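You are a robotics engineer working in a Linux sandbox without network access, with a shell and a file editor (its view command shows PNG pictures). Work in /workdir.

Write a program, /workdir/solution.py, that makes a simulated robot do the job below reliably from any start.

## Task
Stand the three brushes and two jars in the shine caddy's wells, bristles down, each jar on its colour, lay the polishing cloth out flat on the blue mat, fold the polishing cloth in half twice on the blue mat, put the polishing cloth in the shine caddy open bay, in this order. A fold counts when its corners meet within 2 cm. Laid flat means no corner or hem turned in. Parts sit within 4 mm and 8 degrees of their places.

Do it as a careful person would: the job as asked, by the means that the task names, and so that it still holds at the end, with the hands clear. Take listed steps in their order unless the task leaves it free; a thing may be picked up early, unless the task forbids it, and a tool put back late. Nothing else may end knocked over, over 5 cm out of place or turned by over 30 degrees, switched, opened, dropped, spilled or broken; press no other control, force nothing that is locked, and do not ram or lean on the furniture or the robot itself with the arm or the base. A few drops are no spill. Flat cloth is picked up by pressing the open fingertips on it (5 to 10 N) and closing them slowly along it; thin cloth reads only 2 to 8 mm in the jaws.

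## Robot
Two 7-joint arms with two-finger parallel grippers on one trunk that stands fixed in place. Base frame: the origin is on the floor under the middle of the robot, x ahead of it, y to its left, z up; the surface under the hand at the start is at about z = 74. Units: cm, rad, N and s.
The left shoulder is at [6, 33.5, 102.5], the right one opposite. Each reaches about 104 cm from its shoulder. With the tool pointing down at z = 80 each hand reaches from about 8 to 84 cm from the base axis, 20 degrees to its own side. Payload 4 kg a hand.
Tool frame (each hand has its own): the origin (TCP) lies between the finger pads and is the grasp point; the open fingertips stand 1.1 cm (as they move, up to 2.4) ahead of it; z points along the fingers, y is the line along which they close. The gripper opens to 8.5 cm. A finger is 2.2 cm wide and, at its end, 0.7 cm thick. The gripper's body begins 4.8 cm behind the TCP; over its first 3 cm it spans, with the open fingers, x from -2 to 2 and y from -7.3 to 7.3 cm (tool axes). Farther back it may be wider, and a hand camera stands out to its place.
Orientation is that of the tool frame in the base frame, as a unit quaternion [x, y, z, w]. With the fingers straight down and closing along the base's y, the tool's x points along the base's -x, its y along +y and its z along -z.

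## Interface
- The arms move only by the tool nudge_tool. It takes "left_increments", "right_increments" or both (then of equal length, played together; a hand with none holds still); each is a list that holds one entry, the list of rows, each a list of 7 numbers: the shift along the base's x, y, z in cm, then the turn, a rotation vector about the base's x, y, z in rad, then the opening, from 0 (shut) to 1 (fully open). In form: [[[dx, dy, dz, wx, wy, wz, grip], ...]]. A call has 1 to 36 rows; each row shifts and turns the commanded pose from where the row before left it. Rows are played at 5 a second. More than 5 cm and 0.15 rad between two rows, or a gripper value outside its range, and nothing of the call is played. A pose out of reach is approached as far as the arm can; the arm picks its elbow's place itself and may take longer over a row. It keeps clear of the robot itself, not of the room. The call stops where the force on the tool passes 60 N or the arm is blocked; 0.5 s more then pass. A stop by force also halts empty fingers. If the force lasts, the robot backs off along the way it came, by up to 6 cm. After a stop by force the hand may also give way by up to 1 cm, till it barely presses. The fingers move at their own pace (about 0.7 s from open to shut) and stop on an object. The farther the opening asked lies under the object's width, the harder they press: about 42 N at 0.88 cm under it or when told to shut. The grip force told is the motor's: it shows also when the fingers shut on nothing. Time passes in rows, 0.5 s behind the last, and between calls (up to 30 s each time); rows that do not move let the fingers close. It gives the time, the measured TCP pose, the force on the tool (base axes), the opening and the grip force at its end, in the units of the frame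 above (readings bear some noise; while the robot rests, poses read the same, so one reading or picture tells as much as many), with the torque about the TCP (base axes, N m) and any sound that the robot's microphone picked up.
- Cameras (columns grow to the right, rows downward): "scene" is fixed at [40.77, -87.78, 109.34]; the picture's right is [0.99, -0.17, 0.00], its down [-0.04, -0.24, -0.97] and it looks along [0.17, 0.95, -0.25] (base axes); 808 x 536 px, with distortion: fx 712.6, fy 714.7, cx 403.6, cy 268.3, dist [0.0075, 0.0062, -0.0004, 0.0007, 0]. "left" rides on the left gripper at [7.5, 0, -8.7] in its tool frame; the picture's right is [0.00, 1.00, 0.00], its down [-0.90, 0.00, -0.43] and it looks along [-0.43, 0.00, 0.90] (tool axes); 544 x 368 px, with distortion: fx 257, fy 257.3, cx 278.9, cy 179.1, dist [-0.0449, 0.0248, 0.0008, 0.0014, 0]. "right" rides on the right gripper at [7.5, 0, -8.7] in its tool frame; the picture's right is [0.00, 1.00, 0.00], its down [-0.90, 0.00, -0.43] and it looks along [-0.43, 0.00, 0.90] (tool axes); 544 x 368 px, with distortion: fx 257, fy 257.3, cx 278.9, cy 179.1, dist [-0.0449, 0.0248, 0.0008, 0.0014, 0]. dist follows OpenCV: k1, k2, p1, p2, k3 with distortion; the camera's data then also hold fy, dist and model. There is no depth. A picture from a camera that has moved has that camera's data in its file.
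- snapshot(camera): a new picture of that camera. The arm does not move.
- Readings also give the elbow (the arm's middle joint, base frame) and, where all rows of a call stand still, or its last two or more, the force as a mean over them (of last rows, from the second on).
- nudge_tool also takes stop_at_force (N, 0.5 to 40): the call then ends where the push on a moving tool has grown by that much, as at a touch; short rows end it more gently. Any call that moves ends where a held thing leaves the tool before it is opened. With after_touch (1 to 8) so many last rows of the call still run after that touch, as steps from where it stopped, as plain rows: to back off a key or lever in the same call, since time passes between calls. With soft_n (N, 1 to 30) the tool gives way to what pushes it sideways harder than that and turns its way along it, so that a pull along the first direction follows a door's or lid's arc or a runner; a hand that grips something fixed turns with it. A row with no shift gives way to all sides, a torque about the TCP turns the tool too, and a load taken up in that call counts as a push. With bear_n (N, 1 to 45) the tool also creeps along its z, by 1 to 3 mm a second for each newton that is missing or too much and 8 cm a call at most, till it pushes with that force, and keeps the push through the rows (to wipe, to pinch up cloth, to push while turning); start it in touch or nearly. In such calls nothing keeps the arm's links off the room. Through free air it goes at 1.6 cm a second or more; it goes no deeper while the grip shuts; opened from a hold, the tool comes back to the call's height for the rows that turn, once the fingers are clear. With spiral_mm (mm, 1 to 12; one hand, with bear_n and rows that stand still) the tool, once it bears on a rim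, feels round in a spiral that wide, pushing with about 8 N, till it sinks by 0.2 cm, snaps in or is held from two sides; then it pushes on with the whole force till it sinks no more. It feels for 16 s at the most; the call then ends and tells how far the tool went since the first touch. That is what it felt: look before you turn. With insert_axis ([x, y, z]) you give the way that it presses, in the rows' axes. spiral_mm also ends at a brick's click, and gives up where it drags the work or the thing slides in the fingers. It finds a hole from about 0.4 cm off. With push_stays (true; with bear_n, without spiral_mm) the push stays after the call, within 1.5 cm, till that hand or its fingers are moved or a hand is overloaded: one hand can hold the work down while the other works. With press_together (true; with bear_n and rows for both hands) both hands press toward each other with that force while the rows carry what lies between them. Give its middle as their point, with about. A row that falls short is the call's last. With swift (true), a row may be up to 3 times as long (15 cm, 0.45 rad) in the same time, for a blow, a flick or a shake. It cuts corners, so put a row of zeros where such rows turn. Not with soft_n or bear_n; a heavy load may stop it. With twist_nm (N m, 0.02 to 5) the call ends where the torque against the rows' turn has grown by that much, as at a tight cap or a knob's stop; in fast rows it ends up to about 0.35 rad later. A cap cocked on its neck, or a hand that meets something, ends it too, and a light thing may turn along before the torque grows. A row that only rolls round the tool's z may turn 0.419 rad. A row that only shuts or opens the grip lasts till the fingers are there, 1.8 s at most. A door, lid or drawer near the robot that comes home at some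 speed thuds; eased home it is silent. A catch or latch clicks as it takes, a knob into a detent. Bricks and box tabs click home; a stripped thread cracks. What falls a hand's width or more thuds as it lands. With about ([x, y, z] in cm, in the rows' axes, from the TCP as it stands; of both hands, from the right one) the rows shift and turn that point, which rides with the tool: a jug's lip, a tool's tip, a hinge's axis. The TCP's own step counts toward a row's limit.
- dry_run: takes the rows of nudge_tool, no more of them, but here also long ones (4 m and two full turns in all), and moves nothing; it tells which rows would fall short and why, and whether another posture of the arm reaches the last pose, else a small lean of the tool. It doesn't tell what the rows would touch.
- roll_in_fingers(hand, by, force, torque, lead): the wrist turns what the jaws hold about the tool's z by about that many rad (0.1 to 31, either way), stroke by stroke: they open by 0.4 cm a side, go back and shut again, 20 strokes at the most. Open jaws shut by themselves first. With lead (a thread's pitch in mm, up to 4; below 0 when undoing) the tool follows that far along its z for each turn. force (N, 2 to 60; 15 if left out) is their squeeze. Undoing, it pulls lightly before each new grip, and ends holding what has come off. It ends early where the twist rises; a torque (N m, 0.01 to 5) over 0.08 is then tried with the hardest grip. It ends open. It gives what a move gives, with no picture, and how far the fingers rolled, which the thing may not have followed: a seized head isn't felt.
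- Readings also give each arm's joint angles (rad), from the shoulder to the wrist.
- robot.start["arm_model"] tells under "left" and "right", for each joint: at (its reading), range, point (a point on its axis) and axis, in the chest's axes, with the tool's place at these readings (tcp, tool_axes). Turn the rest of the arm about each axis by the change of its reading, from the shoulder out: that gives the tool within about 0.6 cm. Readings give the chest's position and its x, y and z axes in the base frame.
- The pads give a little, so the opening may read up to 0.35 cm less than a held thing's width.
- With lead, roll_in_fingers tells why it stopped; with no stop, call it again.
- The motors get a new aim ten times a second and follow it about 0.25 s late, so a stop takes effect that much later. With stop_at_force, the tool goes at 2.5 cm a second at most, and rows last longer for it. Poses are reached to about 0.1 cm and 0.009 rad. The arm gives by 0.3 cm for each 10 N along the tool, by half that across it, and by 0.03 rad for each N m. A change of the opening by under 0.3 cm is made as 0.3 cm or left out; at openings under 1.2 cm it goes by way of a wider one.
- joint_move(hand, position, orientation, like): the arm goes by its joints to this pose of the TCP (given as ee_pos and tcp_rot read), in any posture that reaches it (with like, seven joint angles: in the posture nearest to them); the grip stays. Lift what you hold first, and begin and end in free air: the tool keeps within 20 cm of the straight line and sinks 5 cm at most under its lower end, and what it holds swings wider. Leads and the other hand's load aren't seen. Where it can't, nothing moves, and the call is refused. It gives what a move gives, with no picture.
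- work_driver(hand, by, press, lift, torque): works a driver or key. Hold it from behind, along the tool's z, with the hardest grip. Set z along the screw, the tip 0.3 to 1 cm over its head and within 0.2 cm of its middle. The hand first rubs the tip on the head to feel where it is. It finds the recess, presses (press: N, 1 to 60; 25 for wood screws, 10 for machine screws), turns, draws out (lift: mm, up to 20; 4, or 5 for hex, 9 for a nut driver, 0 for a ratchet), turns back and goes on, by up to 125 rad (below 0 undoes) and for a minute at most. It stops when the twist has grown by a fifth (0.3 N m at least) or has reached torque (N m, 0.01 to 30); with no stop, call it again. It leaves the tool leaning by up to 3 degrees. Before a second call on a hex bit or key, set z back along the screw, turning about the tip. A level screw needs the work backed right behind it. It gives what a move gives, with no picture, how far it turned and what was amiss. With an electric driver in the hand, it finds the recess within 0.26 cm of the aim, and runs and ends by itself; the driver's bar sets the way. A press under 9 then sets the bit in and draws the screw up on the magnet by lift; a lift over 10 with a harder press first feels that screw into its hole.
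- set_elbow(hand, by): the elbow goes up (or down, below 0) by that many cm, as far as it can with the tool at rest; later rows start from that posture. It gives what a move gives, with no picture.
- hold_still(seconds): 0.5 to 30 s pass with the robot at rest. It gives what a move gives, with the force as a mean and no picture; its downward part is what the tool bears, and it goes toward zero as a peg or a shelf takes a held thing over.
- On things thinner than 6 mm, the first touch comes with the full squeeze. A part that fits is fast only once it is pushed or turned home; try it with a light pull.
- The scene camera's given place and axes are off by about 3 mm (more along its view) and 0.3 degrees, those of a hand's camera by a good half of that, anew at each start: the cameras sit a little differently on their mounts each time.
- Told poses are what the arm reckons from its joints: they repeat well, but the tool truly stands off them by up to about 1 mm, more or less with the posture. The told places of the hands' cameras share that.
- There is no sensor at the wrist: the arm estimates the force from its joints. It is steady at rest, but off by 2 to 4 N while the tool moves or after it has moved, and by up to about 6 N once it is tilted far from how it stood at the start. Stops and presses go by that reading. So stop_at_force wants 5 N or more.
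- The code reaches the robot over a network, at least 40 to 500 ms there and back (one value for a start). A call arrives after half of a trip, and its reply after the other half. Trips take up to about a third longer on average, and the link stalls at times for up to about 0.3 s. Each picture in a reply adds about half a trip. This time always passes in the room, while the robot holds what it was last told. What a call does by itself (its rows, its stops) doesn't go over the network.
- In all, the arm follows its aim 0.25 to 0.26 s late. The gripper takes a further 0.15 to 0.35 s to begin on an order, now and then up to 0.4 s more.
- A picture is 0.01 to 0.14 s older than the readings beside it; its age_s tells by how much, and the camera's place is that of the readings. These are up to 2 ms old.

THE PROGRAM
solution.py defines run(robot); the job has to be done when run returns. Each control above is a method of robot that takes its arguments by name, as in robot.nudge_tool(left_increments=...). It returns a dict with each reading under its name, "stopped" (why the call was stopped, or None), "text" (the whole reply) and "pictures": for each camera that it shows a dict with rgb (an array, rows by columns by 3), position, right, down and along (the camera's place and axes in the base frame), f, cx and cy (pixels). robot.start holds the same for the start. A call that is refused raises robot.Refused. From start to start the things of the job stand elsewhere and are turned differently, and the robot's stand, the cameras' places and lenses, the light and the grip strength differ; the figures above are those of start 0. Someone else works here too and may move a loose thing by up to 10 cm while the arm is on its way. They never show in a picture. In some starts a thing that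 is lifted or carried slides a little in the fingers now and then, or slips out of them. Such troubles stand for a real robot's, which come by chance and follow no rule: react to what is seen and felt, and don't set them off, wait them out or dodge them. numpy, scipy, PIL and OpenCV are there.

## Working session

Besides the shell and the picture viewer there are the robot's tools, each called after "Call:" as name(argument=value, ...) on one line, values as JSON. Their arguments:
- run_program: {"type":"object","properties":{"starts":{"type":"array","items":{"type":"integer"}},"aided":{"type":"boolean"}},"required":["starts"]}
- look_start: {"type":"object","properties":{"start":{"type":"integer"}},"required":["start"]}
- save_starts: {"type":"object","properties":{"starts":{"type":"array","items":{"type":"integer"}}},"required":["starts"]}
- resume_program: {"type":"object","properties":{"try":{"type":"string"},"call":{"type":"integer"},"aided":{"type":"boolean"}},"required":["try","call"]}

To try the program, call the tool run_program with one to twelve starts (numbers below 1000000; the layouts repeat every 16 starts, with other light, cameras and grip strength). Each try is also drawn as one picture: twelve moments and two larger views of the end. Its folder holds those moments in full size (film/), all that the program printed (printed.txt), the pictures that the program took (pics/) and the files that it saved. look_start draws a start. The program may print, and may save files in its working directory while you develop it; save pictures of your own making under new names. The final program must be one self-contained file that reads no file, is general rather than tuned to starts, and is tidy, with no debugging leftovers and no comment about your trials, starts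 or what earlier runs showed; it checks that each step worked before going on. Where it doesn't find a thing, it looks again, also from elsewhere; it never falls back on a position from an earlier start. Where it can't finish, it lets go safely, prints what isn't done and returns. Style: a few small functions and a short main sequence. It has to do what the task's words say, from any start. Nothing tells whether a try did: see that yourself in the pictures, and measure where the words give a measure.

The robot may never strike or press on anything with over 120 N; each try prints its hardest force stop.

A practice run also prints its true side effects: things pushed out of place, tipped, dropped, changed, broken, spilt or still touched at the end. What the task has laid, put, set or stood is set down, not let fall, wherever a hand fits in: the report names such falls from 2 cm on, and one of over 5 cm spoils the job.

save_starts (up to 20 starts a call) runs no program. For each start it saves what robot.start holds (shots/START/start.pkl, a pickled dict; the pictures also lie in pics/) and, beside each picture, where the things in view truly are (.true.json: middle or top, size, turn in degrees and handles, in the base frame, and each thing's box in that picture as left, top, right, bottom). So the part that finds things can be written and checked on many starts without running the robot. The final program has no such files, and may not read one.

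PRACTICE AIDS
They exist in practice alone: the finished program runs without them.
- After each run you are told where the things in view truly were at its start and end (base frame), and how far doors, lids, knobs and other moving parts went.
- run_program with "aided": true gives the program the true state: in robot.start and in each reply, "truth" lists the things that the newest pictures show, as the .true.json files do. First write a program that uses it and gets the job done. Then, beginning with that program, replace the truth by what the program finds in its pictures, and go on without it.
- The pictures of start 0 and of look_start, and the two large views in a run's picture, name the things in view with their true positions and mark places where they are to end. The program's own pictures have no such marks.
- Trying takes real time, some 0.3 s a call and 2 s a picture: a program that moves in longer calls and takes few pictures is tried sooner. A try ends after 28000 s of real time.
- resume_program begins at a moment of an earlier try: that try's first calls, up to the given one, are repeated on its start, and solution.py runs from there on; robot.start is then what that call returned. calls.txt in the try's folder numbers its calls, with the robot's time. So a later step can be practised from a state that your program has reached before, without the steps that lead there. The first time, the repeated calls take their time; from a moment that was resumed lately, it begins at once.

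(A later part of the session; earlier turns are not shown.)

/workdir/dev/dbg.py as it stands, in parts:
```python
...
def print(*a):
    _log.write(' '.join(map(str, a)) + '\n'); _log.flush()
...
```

Call:
run_program(starts=[133,134,135,136,137,138,139,140,141,142,143,144])

```text
start 133: the program ran to its end; ended at 793 s after 319 calls; force stops 0; side effects: none; picture: runs/111_start133/film.png
truly, at the start (base frame, cm): black cream jar middle [65.2, -23.6, 76.9], turned 0.0 degrees; brown cream jar middle [57.4, -23.6, 76.9], turned 0.0 degrees; dauber brush middle [71.8, -23.3, 78.7], turned -90.0 degrees; dauber brush middle [71.8, -31.3, 78.7], turned -90.0 degrees; shine brush middle [61.2, -31.3, 76.8], turned 0.0 degrees; polishing cloth middle [78.4, 0.7, 76.0], its own corners [[69.9, 6.0, 74.2], [72.1, -4.4, 74.2], [86.4, 5.6, 74.2], [83.3, 9.1, 75.0]], 27% lying open; blue mat top [70.8, 3.0, 74.1], turned -90.0 degrees; shine caddy open bay top [64.3, -27.3, 74.8], turned 0.0 degrees; navy cream jar middle [57.3, 26.3, 76.1], turned -90.0 degrees; thumb nut middle [55.8, -41.2, 74.7], turned -90.0 degrees; suede brush middle [68.3, 26.3, 76.0], turned -2.0 degrees; spacer middle [55.8, -46.8, 75.7], turned -90.0 degrees; thumb nut middle [62.0, -41.2, 74.7], turned -90.0 degrees; spacer middle [62.0, -46.8, 75.7], turned -90.0 degrees; thumb nut middle [68.2, -41.2, 74.7], turned -90.0 degrees; sole brush middle [56.3, -56.5, 76.0], turned -88.0 degrees
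truly, at the end (base frame, cm): black cream jar middle [78.5, -21.7, 76.9], turned 0.0 degrees; brown cream jar middle [85.7, -21.8, 76.9], turned 0.0 degrees; dauber brush middle [78.5, -27.5, 78.7], turned -87.0 degrees; dauber brush middle [85.6, -27.6, 78.7], turned -84.0 degrees; shine brush middle [81.9, -33.3, 76.8], turned 0.0 degrees; polishing cloth middle [63.9, -27.3, 75.3], its own corners [[56.6, -33.1, 75.7], [55.9, -33.7, 75.3], [57.0, -33.8, 75.3], [56.1, -33.2, 74.9]], 26% lying open; blue mat top [70.8, 3.0, 74.1], turned -90.0 degrees; shine caddy open bay top [64.4, -27.3, 74.8], turned 0.0 degrees; shine caddy middle [71.0, -27.3, 75.4], turned 0.0 degrees; thumb nut middle [68.2, -41.2, 74.7], turned -90.0 degrees; thumb nut middle [62.0, -41.2, 74.7], turned -90.0 degrees; navy cream jar middle [57.3, 26.3, 76.1], turned -90.0 degrees; thumb nut middle [74.4, -41.2, 74.7], turned -90.0 degrees; spacer middle [68.2, -46.8, 75.7], turned -90.0 degrees; thumb nut middle [55.8, -41.2, 74.7], turned -90.0 degrees; brown carton right bottom flap middle [58.3, 40.5, 74.5], turned to -0.0 degrees (shut 90.0, open 0.0)
truly, parts that move: brown carton right wall turns from 90 (shut) to 0 (open) degrees: 2 at the start, 2 to 2 on the way, 2 at the end; brown carton back bottom flap turns from 90 (shut) to 0 (open) degrees: 0 at the start, 0 to 0 on the way, 0 at the end; brown carton back wall turns from 90 (shut) to 0 (open) degrees: 178 at the start, 178 to 178 on the way, 178 at the end; brown carton right top flap turns from 90 (shut) to 0 (open) degrees: -0 at the start, -0 to -0 on the way, -0 at the end; brown carton right bottom flap turns from 90 (shut) to 0 (open) degrees: -0 at the start, -0 to -0 on the way, -0 at the end; brown carton back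 top flap turns from 90 (shut) to 0 (open) degrees: 0 at the start, 0 to 0 on the way, 0 at the end

start 134: the program ran to its end; ended at 872 s after 382 calls; force stops 0; side effects: none; picture: runs/111_start134/film.png
truly, at the start (base frame, cm): black cream jar middle [65.2, -23.6, 76.9], turned 0.0 degrees; brown cream jar middle [57.4, -23.6, 76.9], turned 0.0 degrees; dauber brush middle [71.8, -23.3, 78.7], turned -90.0 degrees; dauber brush middle [71.8, -31.3, 78.7], turned -90.0 degrees; shine brush middle [61.2, -31.3, 76.8], turned 0.0 degrees; polishing cloth middle [78.0, -0.5, 76.1], its own corners [[69.5, 4.4, 75.7], [70.6, -4.5, 74.2], [84.8, 0.8, 74.2], [81.8, 10.3, 74.4]], 26% lying open; blue mat top [70.8, 3.0, 74.1], turned -90.0 degrees; shine caddy open bay top [64.3, -27.3, 74.8], turned 0.0 degrees; thumb nut middle [55.8, -41.2, 74.7], turned -90.0 degrees; spacer middle [55.8, -46.8, 75.7], turned -90.0 degrees; thumb nut middle [62.0, -41.2, 74.7], turned -90.0 degrees; spacer middle [62.0, -46.8, 75.7], turned -90.0 degrees; thumb nut middle [68.2, -41.2, 74.7], turned -90.0 degrees; shine caddy middle [71.0, -27.3, 75.4], turned 0.0 degrees; navy cream jar middle [57.3, 26.3, 76.1], turned -90.0 degrees; spacer middle [68.2, -46.8, 75.7], turned -90.0 degrees
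truly, at the end (base frame, cm): black cream jar middle [78.5, -21.7, 76.9], turned 0.0 degrees; brown cream jar middle [85.7, -21.7, 76.9], turned 0.0 degrees; dauber brush middle [78.4, -27.5, 78.7], turned -88.0 degrees; dauber brush middle [85.6, -27.5, 78.7], turned -93.0 degrees; shine brush middle [82.0, -33.3, 76.8], turned 0.0 degrees; polishing cloth middle [63.5, -27.6, 75.4], its own corners [[56.5, -34.6, 75.1], [57.3, -34.6, 75.0], [56.8, -34.8, 75.5], [56.3, -34.4, 76.1]], 26% lying open; blue mat top [70.8, 3.0, 74.1], turned -90.0 degrees; shine caddy open bay top [64.4, -27.3, 74.8], turned 0.0 degrees; shine caddy middle [71.0, -27.3, 75.4], turned 0.0 degrees; thumb nut middle [68.2, -41.2, 74.7], turned -90.0 degrees; thumb nut middle [62.0, -41.2, 74.7], turned -90.0 degrees; thumb nut middle [74.4, -41.2, 74.7], turned -90.0 degrees; navy cream jar middle [57.3, 26.3, 76.1], turned -90.0 degrees; spacer middle [68.2, -46.8, 75.7], turned -90.0 degrees; thumb nut middle [55.8, -41.2, 74.7], turned -90.0 degrees; brown carton right bottom flap middle [58.3, 40.5, 74.5], turned to -0.0 degrees (shut 90.0, open 0.0)
truly, parts that move: brown carton right wall turns from 90 (shut) to 0 (open) degrees: 2 at the start, 2 to 2 on the way, 2 at the end; brown carton back bottom flap turns from 90 (shut) to 0 (open) degrees: 0 at the start, 0 to 0 on the way, 0 at the end; brown carton back wall turns from 90 (shut) to 0 (open) degrees: 178 at the start, 178 to 178 on the way, 178 at the end; brown carton right top flap turns from 90 (shut) to 0 (open) degrees: -0 at the start, -0 to -0 on the way, -0 at the end; brown carton right bottom flap turns from 90 (shut) to 0 (open) degrees: -0 at the start, -0 to -0 on the way, -0 at the end; brown carton back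 top flap turns from 90 (shut) to 0 (open) degrees: 0 at the start, 0 to 0 on the way, 0 at the end; brown carton front bottom flap turns from 90 (shut) to 0 (open) degrees: 0 at the start, 0 to 0 on the way, 0 at the end
Trying again: the cloth slipped out of the fingers.

start 135: the program ran to its end; ended at 936 s after 352 calls; force stops 0; side effects: none; picture: runs/111_start135/film.png
truly, at the start (base frame, cm): black cream jar middle [65.2, -23.6, 76.9], turned 0.0 degrees; brown cream jar middle [57.4, -23.6, 76.9], turned 0.0 degrees; dauber brush middle [71.8, -23.3, 78.7], turned -90.0 degrees; dauber brush middle [71.8, -31.3, 78.7], turned -90.0 degrees; shine brush middle [61.2, -31.3, 76.8], turned 0.0 degrees; polishing cloth middle [77.8, -0.6, 76.2], its own corners [[69.3, 5.1, 74.2], [70.1, -4.4, 74.2], [84.0, 1.8, 74.2], [78.9, 10.3, 74.6]], 27% lying open; blue mat top [70.8, 3.0, 74.1], turned -90.0 degrees; shine caddy open bay top [64.3, -27.3, 74.8], turned 0.0 degrees; thumb nut middle [55.8, -41.2, 74.7], turned -90.0 degrees; navy cream jar middle [57.3, 26.3, 76.1], turned -90.0 degrees; spacer middle [55.8, -46.8, 75.7], turned -90.0 degrees; thumb nut middle [62.0, -41.2, 74.7], turned -90.0 degrees; spacer middle [62.0, -46.8, 75.7], turned -90.0 degrees; thumb nut middle [68.2, -41.2, 74.7], turned -90.0 degrees; suede brush middle [68.3, 26.3, 76.0], turned -2.0 degrees; shine caddy middle [71.0, -27.3, 75.4], turned 0.0 degrees
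truly, at the end (base frame, cm): black cream jar middle [78.3, -21.7, 76.9], turned -2.0 degrees; brown cream jar middle [85.6, -21.7, 76.9], turned 0.0 degrees; dauber brush middle [78.4, -27.5, 78.7], turned -82.0 degrees; dauber brush middle [85.6, -27.7, 78.7], turned -89.0 degrees; shine brush middle [82.0, -33.4, 76.8], turned 0.0 degrees; polishing cloth middle [64.1, -26.8, 75.5], its own corners [[56.4, -33.2, 75.9], [56.3, -33.3, 75.7], [56.9, -33.3, 75.3], [58.8, -32.7, 75.2]], 26% lying open; blue mat top [70.8, 3.0, 74.1], turned -90.0 degrees; shine caddy open bay top [64.3, -27.3, 74.8], turned 0.0 degrees; shine caddy middle [71.0, -27.3, 75.4], turned 0.0 degrees; thumb nut middle [68.2, -41.2, 74.7], turned -90.0 degrees; navy cream jar middle [57.3, 26.3, 76.1], turned -90.0 degrees; thumb nut middle [62.0, -41.2, 74.7], turned -90.0 degrees; thumb nut middle [74.4, -41.2, 74.7], turned -90.0 degrees; brown carton right bottom flap middle [58.3, 40.5, 74.5], turned to -0.0 degrees (shut 90.0, open 0.0); thumb nut middle [55.8, -41.2, 74.7], turned -90.0 degrees; spacer middle [68.2, -46.8, 75.7], turned -90.0 degrees
truly, parts that move: brown carton right bottom flap turns from 90 (shut) to 0 (open) degrees: -0 at the start, -0 to -0 on the way, -0 at the end; brown carton right wall turns from 90 (shut) to 0 (open) degrees: 2 at the start, 2 to 2 on the way, 2 at the end; brown carton back bottom flap turns from 90 (shut) to 0 (open) degrees: 0 at the start, 0 to 0 on the way, 0 at the end; brown carton back wall turns from 90 (shut) to 0 (open) degrees: 178 at the start, 178 to 178 on the way, 178 at the end; brown carton right top flap turns from 90 (shut) to 0 (open) degrees: -0 at the start, -0 to -0 on the way, -0 at the end; brown carton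 front bottom flap turns from 90 (shut) to 0 (open) degrees: 0 at the start, 0 to 0 on the way, 0 at the end; brown carton back top flap turns from 90 (shut) to 0 (open) degrees: 0 at the start, 0 to 0 on the way, 0 at the end
Trying again: the jar slipped out of the fingers.
Trying again: the jar slipped out of the fingers.
Trying again: the cloth slipped out of the fingers.

start 136: the program ran to its end; ended at 921 s after 435 calls; force stops 0; side effects: none; picture: runs/111_start136/film.png
truly, at the start (base frame, cm): black cream jar middle [65.2, -23.6, 76.9], turned 0.0 degrees; brown cream jar middle [57.4, -23.6, 76.9], turned 0.0 degrees; dauber brush middle [71.8, -23.3, 78.7], turned -90.0 degrees; dauber brush middle [71.8, -31.3, 78.7], turned -90.0 degrees; shine brush middle [61.2, -31.3, 76.8], turned 0.0 degrees; polishing cloth middle [79.1, 1.2, 75.9], its own corners [[70.7, 7.0, 74.2], [70.1, -1.2, 74.4], [86.1, 0.7, 74.2], [85.0, 12.5, 74.4]], 33% lying open; blue mat top [70.8, 3.0, 74.1], turned -90.0 degrees; shine caddy open bay top [64.3, -27.3, 74.8], turned 0.0 degrees; navy cream jar middle [57.3, 26.3, 76.1], turned -90.0 degrees; thumb nut middle [55.8, -41.2, 74.7], turned -90.0 degrees; spacer middle [55.8, -46.8, 75.7], turned -90.0 degrees; thumb nut middle [62.0, -41.2, 74.7], turned -90.0 degrees; spacer middle [62.0, -46.8, 75.7], turned -90.0 degrees; suede brush middle [68.3, 26.3, 76.0], turned -2.0 degrees; thumb nut middle [68.2, -41.2, 74.7], turned -90.0 degrees; sole brush middle [56.3, -56.5, 76.0], turned -88.0 degrees
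truly, at the end (base frame, cm): black cream jar middle [78.4, -21.8, 76.9], turned 0.0 degrees; brown cream jar middle [85.7, -21.7, 76.9], turned 0.0 degrees; dauber brush middle [78.3, -27.5, 78.7], turned -89.0 degrees; dauber brush middle [85.5, -27.4, 78.7], turned -85.0 degrees; shine brush middle [82.0, -33.3, 76.8], turned 0.0 degrees; polishing cloth middle [63.9, -27.2, 75.5], its own corners [[56.9, -33.6, 75.3], [56.0, -33.1, 76.7], [56.3, -33.6, 74.9], [57.3, -33.2, 75.2]], 25% lying open; blue mat top [70.8, 3.0, 74.1], turned -90.0 degrees; shine caddy open bay top [64.3, -27.3, 74.8], turned 0.0 degrees; shine caddy middle [71.0, -27.3, 75.4], turned 0.0 degrees; thumb nut middle [68.2, -41.2, 74.7], turned -90.0 degrees; thumb nut middle [62.0, -41.2, 74.7], turned -90.0 degrees; navy cream jar middle [57.3, 26.3, 76.1], turned -90.0 degrees; thumb nut middle [74.4, -41.2, 74.7], turned -90.0 degrees; brown carton right bottom flap middle [58.3, 40.5, 74.5], turned to -0.0 degrees (shut 90.0, open 0.0); thumb nut middle [55.8, -41.2, 74.7], turned -90.0 degrees; spacer middle [68.2, -46.8, 75.7], turned -90.0 degrees
truly, parts that move: brown carton right bottom flap turns from 90 (shut) to 0 (open) degrees: -0 at the start, -0 to -0 on the way, -0 at the end; brown carton right wall turns from 90 (shut) to 0 (open) degrees: 2 at the start, 2 to 2 on the way, 2 at the end; brown carton back bottom flap turns from 90 (shut) to 0 (open) degrees: 0 at the start, 0 to 0 on the way, 0 at the end; brown carton back wall turns from 90 (shut) to 0 (open) degrees: 178 at the start, 178 to 178 on the way, 178 at the end; brown carton right top flap turns from 90 (shut) to 0 (open) degrees: -0 at the start, -0 to -0 on the way, -0 at the end; brown carton back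 top flap turns from 90 (shut) to 0 (open) degrees: 0 at the start, 0 to 0 on the way, 0 at the end; brown carton left bottom flap turns from 90 (shut) to 0 (open) degrees: 0 at the start, 0 to 0 on the way, 0 at the end
Trying again: the cloth does not open.
Trying again: the cloth slipped out of the fingers.

start 137: the program ran to its end; ended at 879 s after 336 calls; force stops 0; side effects: none; picture: runs/111_start137/film.png
truly, at the start (base frame, cm): black cream jar middle [66.8, -18.6, 77.0], turned -15.0 degrees; brown cream jar middle [59.3, -16.6, 77.0], turned -15.0 degrees; dauber brush middle [73.3, -20.0, 78.8], turned -105.0 degrees; dauber brush middle [71.3, -27.7, 78.7], turned -105.0 degrees; shine brush middle [61.0, -25.0, 76.9], turned -15.0 degrees; polishing cloth middle [73.9, 4.0, 76.1], its own corners [[68.5, 11.6, 74.2], [65.8, 1.8, 74.2], [81.5, 3.1, 74.2], [76.9, 14.6, 74.2]], 28% lying open; blue mat top [70.8, 3.0, 74.1], turned -90.0 degrees; shine caddy open bay top [65.1, -22.0, 74.9], turned -15.0 degrees; thumb nut middle [55.8, -41.2, 74.7], turned -90.0 degrees; spacer middle [55.8, -46.8, 75.7], turned -90.0 degrees; thumb nut middle [62.0, -41.2, 74.7], turned -90.0 degrees; spacer middle [62.0, -46.8, 75.7], turned -90.0 degrees; thumb nut middle [68.2, -41.2, 74.7], turned -90.0 degrees; spacer middle [68.2, -46.8, 75.7], turned -90.0 degrees; sole brush middle [56.3, -56.5, 76.0], turned -88.0 degrees; sole brush middle [62.5, -56.5, 76.0], turned -91.0 degrees
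truly, at the end (base frame, cm): black cream jar middle [79.7, -19.7, 77.0], turned -15.0 degrees; brown cream jar middle [86.7, -21.5, 77.0], turned -15.0 degrees; dauber brush middle [78.3, -25.4, 78.8], turned -105.0 degrees; dauber brush middle [85.2, -27.2, 78.7], turned -101.0 degrees; shine brush middle [80.2, -31.9, 76.8], turned -14.0 degrees; polishing cloth middle [64.0, -21.5, 75.3], its own corners [[55.4, -25.8, 75.9], [54.9, -25.6, 76.0], [54.9, -25.6, 75.4], [55.1, -25.0, 75.0]], 26% lying open; blue mat top [70.8, 3.0, 74.1], turned -90.0 degrees; shine caddy open bay top [64.7, -21.7, 74.9], turned -14.0 degrees; shine caddy middle [71.1, -23.4, 75.5], turned -14.0 degrees; navy cream jar middle [57.3, 26.3, 76.1], turned -90.0 degrees; thumb nut middle [68.2, -41.2, 74.7], turned -90.0 degrees; brown carton right bottom flap middle [58.3, 40.5, 74.5], turned to -0.0 degrees (shut 90.0, open 0.0); brown carton back bottom flap middle [57.9, 44.0, 75.2], turned to 0.0 degrees (shut 90.0, open 0.0); thumb nut middle [62.0, -41.2, 74.7], turned -90.0 degrees; thumb nut middle [74.4, -41.2, 74.7], turned -90.0 degrees; thumb nut middle [55.8, -41.2, 74.7], turned -90.0 degrees
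truly, parts that move: brown carton right bottom flap turns from 90 (shut) to 0 (open) degrees: -0 at the start, -0 to -0 on the way, -0 at the end; brown carton right wall turns from 90 (shut) to 0 (open) degrees: 2 at the start, 2 to 2 on the way, 2 at the end; brown carton back bottom flap turns from 90 (shut) to 0 (open) degrees: 0 at the start, 0 to 0 on the way, 0 at the end; brown carton back wall turns from 90 (shut) to 0 (open) degrees: 178 at the start, 178 to 178 on the way, 178 at the end; brown carton right top flap turns from 90 (shut) to 0 (open) degrees: -0 at the start, -0 to -0 on the way, -0 at the end; brown carton back top flap turns from 90 (shut) to 0 (open) degrees: 0 at the start, 0 to 0 on the way, 0 at the end; brown carton front bottom flap turns from 90 (shut) to 0 (open) degrees: 0 at the start, 0 to 0 on the way, 0 at the end

start 138: the program ran to its end; ended at 673 s after 297 calls; force stops 0; side effects: none; picture: runs/111_start138/film.png
truly, at the start (base frame, cm): black cream jar middle [65.2, -23.6, 76.9], turned 0.0 degrees; brown cream jar middle [57.4, -23.6, 76.9], turned 0.0 degrees; dauber brush middle [71.8, -23.3, 78.7], turned -90.0 degrees; dauber brush middle [71.8, -31.3, 78.7], turned -90.0 degrees; shine brush middle [61.2, -31.3, 76.8], turned 0.0 degrees; polishing cloth middle [73.0, -5.8, 76.2], its own corners [[64.5, -0.6, 74.4], [64.6, -7.0, 74.2], [78.0, -5.3, 74.2], [79.8, 2.5, 74.8]], 25% lying open; blue mat top [70.8, 3.0, 74.1], turned -90.0 degrees; shine caddy open bay top [64.3, -27.3, 74.8], turned 0.0 degrees; thumb nut middle [55.8, -41.2, 74.7], turned -90.0 degrees; thumb nut middle [62.0, -41.2, 74.7], turned -90.0 degrees; spacer middle [55.8, -46.8, 75.7], turned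 -90.0 degrees; spacer middle [62.0, -46.8, 75.7], turned -90.0 degrees; thumb nut middle [68.2, -41.2, 74.7], turned -90.0 degrees; shine caddy middle [71.0, -27.3, 75.4], turned 0.0 degrees; spacer middle [68.2, -46.8, 75.7], turned -90.0 degrees; thumb nut middle [74.4, -41.2, 74.7], turned -90.0 degrees
truly, at the end (base frame, cm): black cream jar middle [78.4, -21.7, 76.9], turned 0.0 degrees; brown cream jar middle [85.6, -21.7, 76.9], turned 0.0 degrees; dauber brush middle [78.4, -27.5, 78.7], turned -86.0 degrees; dauber brush middle [85.7, -27.6, 78.7], turned -90.0 degrees; shine brush middle [82.1, -33.3, 76.8], turned 0.0 degrees; polishing cloth middle [63.8, -27.6, 75.3], its own corners [[56.4, -34.0, 76.1], [56.6, -34.3, 75.6], [57.0, -34.3, 75.4], [56.0, -33.9, 75.2]], 25% lying open; blue mat top [70.8, 3.0, 74.1], turned -90.0 degrees; shine caddy open bay top [64.3, -27.3, 74.8], turned 0.0 degrees; shine caddy middle [71.0, -27.3, 75.4], turned 0.0 degrees; thumb nut middle [68.2, -41.2, 74.7], turned -90.0 degrees; thumb nut middle [62.0, -41.2, 74.7], turned -90.0 degrees; thumb nut middle [74.4, -41.2, 74.7], turned -90.0 degrees; navy cream jar middle [57.3, 26.3, 76.1], turned -90.0 degrees; thumb nut middle [55.8, -41.2, 74.7], turned -90.0 degrees; spacer middle [68.2, -46.8, 75.7], turned -90.0 degrees; brown carton right bottom flap middle [58.3, 40.5, 74.5], turned to -0.0 degrees (shut 90.0, open 0.0)
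truly, parts that move: brown carton right bottom flap turns from 90 (shut) to 0 (open) degrees: -0 at the start, -0 to -0 on the way, -0 at the end; brown carton right wall turns from 90 (shut) to 0 (open) degrees: 2 at the start, 2 to 2 on the way, 2 at the end; brown carton back bottom flap turns from 90 (shut) to 0 (open) degrees: 0 at the start, 0 to 0 on the way, 0 at the end; brown carton back wall turns from 90 (shut) to 0 (open) degrees: 178 at the start, 178 to 178 on the way, 178 at the end; brown carton right top flap turns from 90 (shut) to 0 (open) degrees: -0 at the start, -0 to -0 on the way, -0 at the end; brown carton back top flap turns from 90 (shut) to 0 (open) degrees: 0 at the start, 0 to 0 on the way, 0 at the end

start 139: the program ran to its end; ended at 597 s after 282 calls; force stops 0; side effects: none; picture: runs/111_start139/film.png
truly, at the start (base frame, cm): black cream jar middle [65.2, -23.6, 76.9], turned 0.0 degrees; brown cream jar middle [57.4, -23.6, 76.9], turned 0.0 degrees; dauber brush middle [71.8, -23.3, 78.7], turned -90.0 degrees; dauber brush middle [71.8, -31.3, 78.7], turned -90.0 degrees; shine brush middle [61.2, -31.3, 76.8], turned 0.0 degrees; polishing cloth middle [78.1, -6.7, 76.0], its own corners [[73.6, 1.4, 74.2], [69.3, -7.6, 74.5], [84.9, -9.7, 74.2], [84.1, 0.9, 74.3]], 24% lying open; blue mat top [70.8, 3.0, 74.1], turned -90.0 degrees; shine caddy open bay top [64.3, -27.3, 74.8], turned 0.0 degrees; navy cream jar middle [57.3, 26.3, 76.1], turned -90.0 degrees; thumb nut middle [55.8, -41.2, 74.7], turned -90.0 degrees; spacer middle [55.8, -46.8, 75.7], turned -90.0 degrees; thumb nut middle [62.0, -41.2, 74.7], turned -90.0 degrees; spacer middle [62.0, -46.8, 75.7], turned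 -90.0 degrees; suede brush middle [68.3, 26.3, 76.0], turned -2.0 degrees; thumb nut middle [68.2, -41.2, 74.7], turned -90.0 degrees; spacer middle [68.2, -46.8, 75.7], turned -90.0 degrees
truly, at the end (base frame, cm): black cream jar middle [78.4, -21.6, 76.9], turned 0.0 degrees; brown cream jar middle [85.7, -21.7, 76.9], turned 0.0 degrees; dauber brush middle [78.3, -27.5, 78.7], turned -94.0 degrees; dauber brush middle [85.7, -27.4, 78.7], turned -89.0 degrees; shine brush middle [82.0, -33.3, 76.8], turned 0.0 degrees; polishing cloth middle [64.7, -27.2, 75.2], its own corners [[56.8, -32.6, 75.6], [57.2, -33.8, 75.6], [56.7, -33.2, 75.3], [56.9, -33.5, 74.9]], 27% lying open; blue mat top [70.8, 3.0, 74.1], turned -90.0 degrees; shine caddy open bay top [64.4, -27.3, 74.8], turned 0.0 degrees; shine caddy middle [71.0, -27.3, 75.4], turned 0.0 degrees; thumb nut middle [68.2, -41.2, 74.7], turned -90.0 degrees; navy cream jar middle [57.3, 26.3, 76.1], turned -90.0 degrees; thumb nut middle [62.0, -41.2, 74.7], turned -90.0 degrees; thumb nut middle [74.4, -41.2, 74.7], turned -90.0 degrees; thumb nut middle [55.8, -41.2, 74.7], turned -90.0 degrees; spacer middle [68.2, -46.8, 75.7], turned -90.0 degrees; brown carton right bottom flap middle [58.3, 40.5, 74.5], turned to -0.0 degrees (shut 90.0, open 0.0)
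truly, parts that move: brown carton right bottom flap turns from 90 (shut) to 0 (open) degrees: -0 at the start, -0 to -0 on the way, -0 at the end; brown carton right wall turns from 90 (shut) to 0 (open) degrees: 2 at the start, 2 to 2 on the way, 2 at the end; brown carton back bottom flap turns from 90 (shut) to 0 (open) degrees: 0 at the start, 0 to 0 on the way, 0 at the end; brown carton back wall turns from 90 (shut) to 0 (open) degrees: 178 at the start, 178 to 178 on the way, 178 at the end; brown carton right top flap turns from 90 (shut) to 0 (open) degrees: -0 at the start, -0 to -0 on the way, -0 at the end; brown carton back top flap turns from 90 (shut) to 0 (open) degrees: 0 at the start, 0 to 0 on the way, 0 at the end

start 140: the program ran to its end; ended at 1004 s after 411 calls; force stops 0; side effects: none; picture: runs/111_start140/film.png
truly, at the start (base frame, cm): black cream jar middle [65.2, -18.6, 76.9], turned 0.0 degrees; brown cream jar middle [57.4, -18.6, 76.9], turned 0.0 degrees; dauber brush middle [71.8, -18.3, 78.7], turned -90.0 degrees; dauber brush middle [71.8, -26.3, 78.7], turned -90.0 degrees; shine brush middle [61.2, -26.3, 76.8], turned 0.0 degrees; polishing cloth middle [71.8, 0.0, 76.1], its own corners [[63.2, 4.9, 74.2], [62.9, -0.8, 74.2], [78.3, -0.5, 74.4], [77.1, 9.5, 74.7]], 27% lying open; blue mat top [70.8, 8.0, 74.1], turned -90.0 degrees; shine caddy open bay top [64.3, -22.3, 74.8], turned 0.0 degrees; thumb nut middle [55.8, -36.2, 74.7], turned -90.0 degrees; spacer middle [55.8, -41.8, 75.7], turned -90.0 degrees; thumb nut middle [62.0, -36.2, 74.7], turned -90.0 degrees; spacer middle [62.0, -41.8, 75.7], turned -90.0 degrees; navy cream jar middle [57.3, 31.3, 76.1], turned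 -90.0 degrees; sole brush middle [56.3, -51.5, 76.0], turned -88.0 degrees; thumb nut middle [68.2, -36.2, 74.7], turned -90.0 degrees; spacer middle [68.2, -41.8, 75.7], turned -90.0 degrees
truly, at the end (base frame, cm): black cream jar middle [78.4, -15.8, 76.9], turned 0.0 degrees; brown cream jar middle [85.6, -15.5, 76.9], turned 0.0 degrees; dauber brush middle [78.6, -21.6, 78.7], turned -83.0 degrees; dauber brush middle [85.8, -21.5, 78.7], turned -85.0 degrees; shine brush middle [82.2, -27.4, 76.8], turned 1.0 degrees; polishing cloth middle [63.7, -21.8, 75.3], its own corners [[56.1, -28.5, 76.0], [56.6, -28.2, 76.6], [56.5, -28.5, 75.1], [56.6, -28.4, 75.3]], 26% lying open; blue mat top [70.8, 8.0, 74.1], turned -90.0 degrees; shine caddy open bay top [64.6, -21.9, 74.8], turned 2.0 degrees; shine caddy middle [71.3, -21.7, 75.4], turned 2.0 degrees; thumb nut middle [68.2, -36.2, 74.7], turned -90.0 degrees; navy cream jar middle [57.3, 31.3, 76.1], turned -90.0 degrees; thumb nut middle [62.0, -36.2, 74.7], turned -90.0 degrees; thumb nut middle [74.4, -36.2, 74.7], turned -90.0 degrees; brown carton right bottom flap middle [58.3, 45.5, 74.5], turned to -0.0 degrees (shut 90.0, open 0.0); brown carton back bottom flap middle [57.9, 49.0, 75.2], turned to 0.0 degrees (shut 90.0, open 0.0); thumb nut middle [55.8, -36.2, 74.7], turned -90.0 degrees
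truly, parts that move: brown carton right wall turns from 90 (shut) to 0 (open) degrees: 2 at the start, 2 to 2 on the way, 2 at the end; brown carton back bottom flap turns from 90 (shut) to 0 (open) degrees: 0 at the start, 0 to 0 on the way, 0 at the end; brown carton back wall turns from 90 (shut) to 0 (open) degrees: 178 at the start, 178 to 178 on the way, 178 at the end; brown carton right top flap turns from 90 (shut) to 0 (open) degrees: -0 at the start, -0 to -0 on the way, -0 at the end; brown carton right bottom flap turns from 90 (shut) to 0 (open) degrees: -0 at the start, -0 to -0 on the way, -0 at the end; brown carton back top flap turns from 90 (shut) to 0 (open) degrees: 0 at the start, 0 to 0 on the way, 0 at the end

start 141: the program ran to its end; ended at 932 s after 368 calls; force stops 0; side effects: none; picture: runs/111_start141/film.png
truly, at the start (base frame, cm): black cream jar middle [65.2, -18.6, 76.9], turned 0.0 degrees; brown cream jar middle [57.4, -18.6, 76.9], turned 0.0 degrees; dauber brush middle [71.8, -18.3, 78.7], turned -90.0 degrees; dauber brush middle [71.8, -26.3, 78.7], turned -90.0 degrees; shine brush middle [61.2, -26.3, 76.8], turned 0.0 degrees; polishing cloth middle [80.2, -0.4, 76.3], its own corners [[72.9, 5.5, 74.2], [72.4, -3.8, 74.2], [89.0, -1.2, 74.4], [84.7, 10.0, 74.2]], 29% lying open; blue mat top [70.8, 8.0, 74.1], turned -90.0 degrees; shine caddy open bay top [64.3, -22.3, 74.8], turned 0.0 degrees; thumb nut middle [55.8, -36.2, 74.7], turned -90.0 degrees; spacer middle [55.8, -41.8, 75.7], turned -90.0 degrees; thumb nut middle [62.0, -36.2, 74.7], turned -90.0 degrees; spacer middle [62.0, -41.8, 75.7], turned -90.0 degrees; thumb nut middle [68.2, -36.2, 74.7], turned -90.0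 degrees; spacer middle [68.2, -41.8, 75.7], turned -90.0 degrees; sole brush middle [56.3, -51.5, 76.0], turned -88.0 degrees; sole brush middle [62.5, -51.5, 76.0], turned -91.0 degrees
truly, at the end (base frame, cm): black cream jar middle [78.4, -16.7, 76.9], turned 0.0 degrees; brown cream jar middle [85.7, -16.6, 76.9], turned 0.0 degrees; dauber brush middle [78.5, -22.5, 78.7], turned -90.0 degrees; dauber brush middle [85.7, -22.5, 78.7], turned -90.0 degrees; shine brush middle [82.0, -28.2, 76.8], turned 0.0 degrees; polishing cloth middle [63.2, -22.3, 75.2], its own corners [[55.4, -28.8, 75.0], [55.7, -28.6, 74.9], [56.0, -28.8, 75.9], [55.8, -29.0, 75.3]], 26% lying open; blue mat top [70.8, 8.0, 74.1], turned -90.0 degrees; shine caddy open bay top [64.3, -22.3, 74.8], turned 0.0 degrees; shine caddy middle [71.0, -22.3, 75.4], turned 0.0 degrees; thumb nut middle [68.2, -36.2, 74.7], turned -90.0 degrees; navy cream jar middle [57.3, 31.3, 76.1], turned -90.0 degrees; thumb nut middle [62.0, -36.2, 74.7], turned -90.0 degrees; thumb nut middle [74.4, -36.2, 74.7], turned -90.0 degrees; brown carton right bottom flap middle [58.3, 45.5, 74.5], turned to -0.0 degrees (shut 90.0, open 0.0); thumb nut middle [55.8, -36.2, 74.7], turned -90.0 degrees; spacer middle [68.2, -41.8, 75.7], turned -90.0 degrees
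truly, parts that move: brown carton right wall turns from 90 (shut) to 0 (open) degrees: 2 at the start, 2 to 2 on the way, 2 at the end; brown carton back bottom flap turns from 90 (shut) to 0 (open) degrees: 0 at the start, 0 to 0 on the way, 0 at the end; brown carton back wall turns from 90 (shut) to 0 (open) degrees: 178 at the start, 178 to 178 on the way, 178 at the end; brown carton right top flap turns from 90 (shut) to 0 (open) degrees: -0 at the start, -0 to -0 on the way, -0 at the end; brown carton right bottom flap turns from 90 (shut) to 0 (open) degrees: -0 at the start, -0 to -0 on the way, -0 at the end; brown carton back top flap turns from 90 (shut) to 0 (open) degrees: 0 at the start, 0 to 0 on the way, 0 at the end

start 142: the program ran to its end; ended at 740 s after 309 calls; force stops 0; side effects: none; picture: runs/111_start142/film.png
truly, at the start (base frame, cm): black cream jar middle [65.2, -23.6, 76.9], turned 0.0 degrees; brown cream jar middle [57.4, -23.6, 76.9], turned 0.0 degrees; dauber brush middle [71.8, -23.3, 78.7], turned -90.0 degrees; dauber brush middle [71.8, -31.3, 78.7], turned -90.0 degrees; shine brush middle [61.2, -31.3, 76.8], turned 0.0 degrees; polishing cloth middle [82.4, -5.2, 76.0], its own corners [[74.1, 2.2, 74.2], [73.9, -7.5, 74.2], [92.7, -7.5, 74.2], [85.6, 5.3, 75.2]], 31% lying open; blue mat top [70.8, 3.0, 74.1], turned -90.0 degrees; shine caddy open bay top [64.3, -27.3, 74.8], turned 0.0 degrees; spacer middle [55.8, -46.8, 75.7], turned -90.0 degrees; thumb nut middle [55.8, -41.2, 74.7], turned -90.0 degrees; spacer middle [62.0, -46.8, 75.7], turned -90.0 degrees; thumb nut middle [62.0, -41.2, 74.7], turned -90.0 degrees; sole brush middle [56.3, -56.5, 76.0], turned -88.0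 degrees; spacer middle [68.2, -46.8, 75.7], turned -90.0 degrees; thumb nut middle [68.2, -41.2, 74.7], turned -90.0 degrees; sole brush middle [62.5, -56.5, 76.0], turned -91.0 degrees
truly, at the end (base frame, cm): black cream jar middle [78.3, -21.7, 76.9], turned 0.0 degrees; brown cream jar middle [85.6, -21.7, 76.9], turned 0.0 degrees; dauber brush middle [78.4, -27.5, 78.7], turned -86.0 degrees; dauber brush middle [85.6, -27.5, 78.7], turned -88.0 degrees; shine brush middle [81.8, -33.3, 76.8], turned 0.0 degrees; polishing cloth middle [64.8, -26.9, 75.3], its own corners [[57.6, -33.8, 75.6], [58.1, -33.4, 75.1], [57.5, -33.0, 75.0], [56.2, -32.4, 75.4]], 26% lying open; blue mat top [70.8, 3.0, 74.1], turned -90.0 degrees; shine caddy open bay top [64.3, -27.3, 74.8], turned 0.0 degrees; shine caddy middle [71.0, -27.3, 75.4], turned 0.0 degrees; thumb nut middle [68.2, -41.2, 74.7], turned -90.0 degrees; thumb nut middle [62.0, -41.2, 74.7], turned -90.0 degrees; navy cream jar middle [57.3, 26.3, 76.1], turned -90.0 degrees; thumb nut middle [74.4, -41.2, 74.7], turned -90.0 degrees; thumb nut middle [55.8, -41.2, 74.7], turned -90.0 degrees; spacer middle [68.2, -46.8, 75.7], turned -90.0 degrees; brown carton right bottom flap middle [58.3, 40.5, 74.5], turned to -0.0 degrees (shut 90.0, open 0.0)
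truly, parts that move: brown carton right wall turns from 90 (shut) to 0 (open) degrees: 2 at the start, 2 to 2 on the way, 2 at the end; brown carton back bottom flap turns from 90 (shut) to 0 (open) degrees: 0 at the start, 0 to 0 on the way, 0 at the end; brown carton back wall turns from 90 (shut) to 0 (open) degrees: 178 at the start, 178 to 178 on the way, 178 at the end; brown carton right top flap turns from 90 (shut) to 0 (open) degrees: -0 at the start, -0 to -0 on the way, -0 at the end; brown carton right bottom flap turns from 90 (shut) to 0 (open) degrees: -0 at the start, -0 to -0 on the way, -0 at the end; brown carton back top flap turns from 90 (shut) to 0 (open) degrees: 0 at the start, 0 to 0 on the way, 0 at the end

start 143: the program ran to its end; ended at 2810 s after 1093 calls; force stops 0; side effects: none; picture: runs/111_start143/film.png
truly, at the start (base frame, cm): black cream jar middle [61.5, -15.1, 76.9], turned 1.0 degrees; brown cream jar middle [53.7, -15.2, 76.9], turned 1.0 degrees; dauber brush middle [68.1, -14.7, 78.7], turned -89.0 degrees; dauber brush middle [68.2, -22.7, 78.7], turned -89.0 degrees; shine brush middle [57.6, -22.9, 76.8], turned 1.0 degrees; polishing cloth middle [78.5, 10.7, 76.2], its own corners [[72.7, 20.0, 74.2], [69.5, 11.9, 74.2], [85.2, 9.8, 74.2], [86.9, 18.0, 74.9]], 27% lying open; blue mat top [70.8, 13.0, 74.1], turned -90.0 degrees; shine caddy open bay top [60.7, -18.8, 74.8], turned 1.0 degrees; navy cream jar middle [57.3, 36.3, 76.1], turned -90.0 degrees; suede brush middle [68.3, 36.3, 76.0], turned -2.0 degrees; thumb nut middle [55.8, -31.2, 74.7], turned -90.0 degrees; spacer middle [55.8, -36.8, 75.7], turned -90.0 degrees; thumb nut middle [62.0, -31.2, 74.7],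 turned -90.0 degrees; spacer middle [62.0, -36.8, 75.7], turned -90.0 degrees; shine caddy middle [67.4, -18.7, 75.4], turned 1.0 degrees; brown carton right bottom flap middle [58.3, 50.5, 74.5], turned to -0.0 degrees (shut 90.0, open 0.0)
truly, at the end (base frame, cm): black cream jar middle [74.9, -12.7, 76.9], turned 1.0 degrees; brown cream jar middle [81.9, -12.6, 76.9], turned -2.0 degrees; dauber brush middle [74.9, -18.5, 78.7], turned -84.0 degrees; dauber brush middle [82.1, -18.3, 78.7], turned -58.0 degrees; shine brush middle [78.6, -24.3, 76.8], turned 1.0 degrees; polishing cloth middle [60.5, -18.7, 75.4], its own corners [[52.5, -24.7, 75.5], [53.5, -24.7, 75.2], [53.8, -25.9, 75.3], [53.1, -24.6, 75.8]], 27% lying open; blue mat top [70.8, 13.0, 74.1], turned -90.0 degrees; shine caddy open bay top [60.9, -18.7, 74.8], turned 1.0 degrees; shine caddy middle [67.6, -18.5, 75.4], turned 1.0 degrees; thumb nut middle [62.0, -31.2, 74.7], turned -90.0 degrees; thumb nut middle [68.2, -31.2, 74.7], turned -90.0 degrees; navy cream jar middle [57.3, 36.3, 76.1], turned -90.0 degrees; thumb nut middle [55.8, -31.2, 74.7], turned -90.0 degrees; thumb nut middle [74.4, -31.2, 74.7], turned -90.0 degrees; spacer middle [62.0, -36.8, 75.7], turned -90.0 degrees; spacer middle [68.2, -36.8, 75.7], turned -90.0 degrees
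truly, parts that move: brown carton right bottom flap turns from 90 (shut) to 0 (open) degrees: -0 at the start, -0 to -0 on the way, -0 at the end; brown carton right wall turns from 90 (shut) to 0 (open) degrees: 2 at the start, 2 to 2 on the way, 2 at the end; brown carton back bottom flap turns from 90 (shut) to 0 (open) degrees: 0 at the start, 0 to 0 on the way, 0 at the end; brown carton back wall turns from 90 (shut) to 0 (open) degrees: 178 at the start, 178 to 178 on the way, 178 at the end; brown carton right top flap turns from 90 (shut) to 0 (open) degrees: -0 at the start, -0 to -0 on the way, -0 at the end; brown carton back top flap turns from 90 (shut) to 0 (open) degrees: 0 at the start, 0 to 0 on the way, 0 at the end; brown carton front bottom flap turns from 90 (shut) to 0 (open) degrees: 0 at the start, 0 to 0 on the way, 0 at the end
Trying again: the dauber brush slipped out of the fingers.
Trying again: the cloth does not open.
Trying again: the fingers did not get all layers.
Trying again: the fingers did not get all layers.

start 144: the program ran to its end; ended at 1893 s after 744 calls; force stops 0; side effects: none; picture: runs/111_start144/film.png
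truly, at the start (base frame, cm): black cream jar middle [62.6, -14.2, 77.1], turned -8.0 degrees; brown cream jar middle [54.9, -13.1, 77.1], turned -8.0 degrees; dauber brush middle [69.2, -14.7, 78.8], turned -98.0 degrees; dauber brush middle [68.2, -22.6, 78.7], turned -98.0 degrees; shine brush middle [57.7, -21.2, 76.9], turned -8.0 degrees; polishing cloth middle [77.4, 1.1, 76.0], its own corners [[69.3, 7.5, 74.2], [68.4, -2.7, 74.2], [84.4, -0.3, 74.3], [81.9, 13.1, 74.5]], 34% lying open; blue mat top [70.8, 3.0, 74.1], turned -90.0 degrees; shine caddy open bay top [61.3, -17.7, 74.9], turned -8.0 degrees; navy cream jar middle [57.3, 26.3, 76.1], turned -90.0 degrees; thumb nut middle [55.8, -41.2, 74.7], turned -90.0 degrees; thumb nut middle [62.0, -41.2, 74.7], turned -90.0 degrees; shine caddy middle [67.9, -18.5, 75.5], turned -8.0 degrees; spacer middle [55.8, -46.8, 75.7], turned -90.0 degrees; spacer middle [62.0, -46.8, 75.7], turned -90.0 degrees; thumb nut middle [68.2, -41.2, 74.7], turned -90.0 degrees; suede brush middle [68.3, 26.3, 76.0], turned -2.0 degrees
truly, at the end (base frame, cm): black cream jar middle [75.8, -14.5, 77.1], turned -5.0 degrees; brown cream jar middle [83.0, -15.0, 77.0], turned -5.0 degrees; dauber brush middle [75.3, -20.2, 78.8], turned -86.0 degrees; dauber brush middle [82.6, -20.8, 78.8], turned -93.0 degrees; shine brush middle [78.3, -26.3, 76.8], turned -5.0 degrees; polishing cloth middle [61.0, -18.4, 75.5], its own corners [[52.9, -24.1, 74.9], [54.0, -24.5, 75.0], [53.2, -24.7, 75.8], [53.5, -24.2, 76.8]], 27% lying open; blue mat top [70.8, 3.0, 74.1], turned -90.0 degrees; shine caddy open bay top [61.4, -18.9, 74.9], turned -5.0 degrees; shine caddy middle [68.0, -19.4, 75.5], turned -5.0 degrees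; navy cream jar middle [57.3, 26.3, 76.1], turned -90.0 degrees; brown carton back bottom flap middle [57.9, 44.0, 75.2], turned to 0.0 degrees (shut 90.0, open 0.0); brown carton right bottom flap middle [58.3, 40.5, 74.5], turned to -0.0 degrees (shut 90.0, open 0.0); thumb nut middle [68.2, -41.2, 74.7], turned -90.0 degrees; thumb nut middle [62.0, -41.2, 74.7], turned -90.0 degrees; brown carton right wall middle [67.3, 40.5, 74.5], turned to 2.0 degrees (shut 90.0, open 0.0); brown carton back wall middle [67.3, 44.0, 75.2], turned to 178.0 degrees (shut 90.0, open 0.0)
truly, parts that move: brown carton right bottom flap turns from 90 (shut) to 0 (open) degrees: -0 at the start, -0 to -0 on the way, -0 at the end; brown carton right wall turns from 90 (shut) to 0 (open) degrees: 2 at the start, 2 to 2 on the way, 2 at the end; brown carton back bottom flap turns from 90 (shut) to 0 (open) degrees: 0 at the start, 0 to 0 on the way, 0 at the end; brown carton back wall turns from 90 (shut) to 0 (open) degrees: 178 at the start, 178 to 178 on the way, 178 at the end; brown carton right top flap turns from 90 (shut) to 0 (open) degrees: -0 at the start, -0 to -0 on the way, -0 at the end; brown carton back top flap turns from 90 (shut) to 0 (open) degrees: 0 at the start, 0 to 0 on the way, 0 at the end; brown carton front bottom flap turns from 90 (shut) to 0 (open) degrees: 0 at the start, 0 to 0 on the way, 0 at the end; brown carton left bottom flap turns from 90 (shut) to 0 (open) degrees: 0 at the start, 0 to 0 on the way, 0 at the end
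Trying again: the fingers did not get all layers.
```

```bash
cd /workdir; cp solution.py dev/solution_111.py; python3 - <<'E'
import numpy as np
C={133:[[56.6,-33.1,75.7],[55.9,-33.7,75.3],[57.0,-33.8,75.3],[56.1,-33.2,74.9]],
134:[[56.5,-34.6,75.1],[57.3,-34.6,75.0],[56.8,-34.8,75.5],[56.3,-34.4,76.1]],
135:[[56.4,-33.2,75.9],[56.3,-33.3,75.7],[56.9,-33.3,75.3],[58.8,-32.7,75.2]],
136:[[56.9,-33.6,75.3],[56.0,-33.1,76.7],[56.3,-33.6,74.9],[57.3,-33.2,75.2]],
137:[[55.4,-25.8,75.9],[54.9,-25.6,76.0],[54.9,-25.6,75.4],[55.1,-25.0,75.0]],
138:[[56.4,-34.0,76.1],[56.6,-34.3,75.6],[57.0,-34.3,75.4],[56.0,-33.9,75.2]],
139:[[56.8,-32.6,75.6],[57.2,-33.8,75.6],[56.7,-33.2,75.3],[56.9,-33.5,74.9]],
140:[[56.1,-28.5,76.0],[56.6,-28.2,76.6],[56.5,-28.5,75.1],[56.6,-28.4,75.3]],
141:[[55.4,-28.8,75.0],[55.7,-28.6,74.9],[56.0,-28.8,75.9],[55.8,-29.0,75.3]],
142:[[57.6,-33.8,75.6],[58.1,-33.4,75.1],[57.5,-33.0,75.0],[56.2,-32.4,75.4]],
143:[[52.5,-24.7,75.5],[53.5,-24.7,75.2],[53.8,-25.9,75.3],[53.1,-24.6,75.8]],
144:[[52.9,-24.1,74.9],[54.0,-24.5,75.0],[53.2,-24.7,75.8],[53.5,-24.2,76.8]]}
for s,c in C.items():
    c=np.array(c); d=c[:,None]-c
    print(s,np.linalg.norm(d,axis=2).max().round(2),np.linalg.norm(d[...,:2],axis=2).max().round(2))
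P={137:((71.1,-23.4,-14),[(79.7,-19.7),(86.7,-21.5),(78.3,-25.4),(85.2,-27.2),(80.2,-31.9)]),
140:((71.3,-21.7,2),[(78.4,-15.8),(85.6,-15.5),(78.6,-21.6),(85.8,-21.5),(82.2,-27.4)]),
143:((67.6,-18.5,1),[(74.9,-12.7),(81.9,-12.6),(74.9,-18.5),(82.1,-18.3),(78.6,-24.3)]),
144:((68.0,-19.4,-5),[(75.8,-14.5),(83.0,-15.0),(75.3,-20.2),(82.6,-20.8),(78.3,-26.3)])}
W=np.array([(7.4,5.6),(14.6,5.6),(7.4,-.2),(14.6,-.2),(11,-6)])
for s,((x,y,a),p) in P.items():
    a=np.radians(a); R=np.array([[np.cos(a),np.sin(a)],[-np.sin(a),np.cos(a)]])
    print(s,np.linalg.norm(W@R+[x,y]-np.array(p),axis=1).round(2))
E
grep -c . runs/111_start143/calls.txt; head -5 runs/111_start143/calls.txt | cut -c1-200
```

```text
133 1.15 1.1
134 1.5 1.02
135 2.62 2.57
136 1.99 1.3
137 1.24 0.85
138 1.1 1.08
139 1.26 1.26
140 1.53 0.58
141 1.08 0.6
142 2.17 2.15
143 1.78 1.77
144 1.99 1.17
137 [0.09 0.08 0.07 0.08 0.12]
140 [0.11 0.13 0.11 0.15 0.32]
143 [0.07 0.21 0.12 0.18 0.1 ]
144 [0.07 0.1  0.07 0.1  0.14]
1093
1 3.4 s nudge_tool
2 5.8 s nudge_tool
3 7.6 s nudge_tool
4 7.8 s snapshot
5 11.3 s nudge_tool
```

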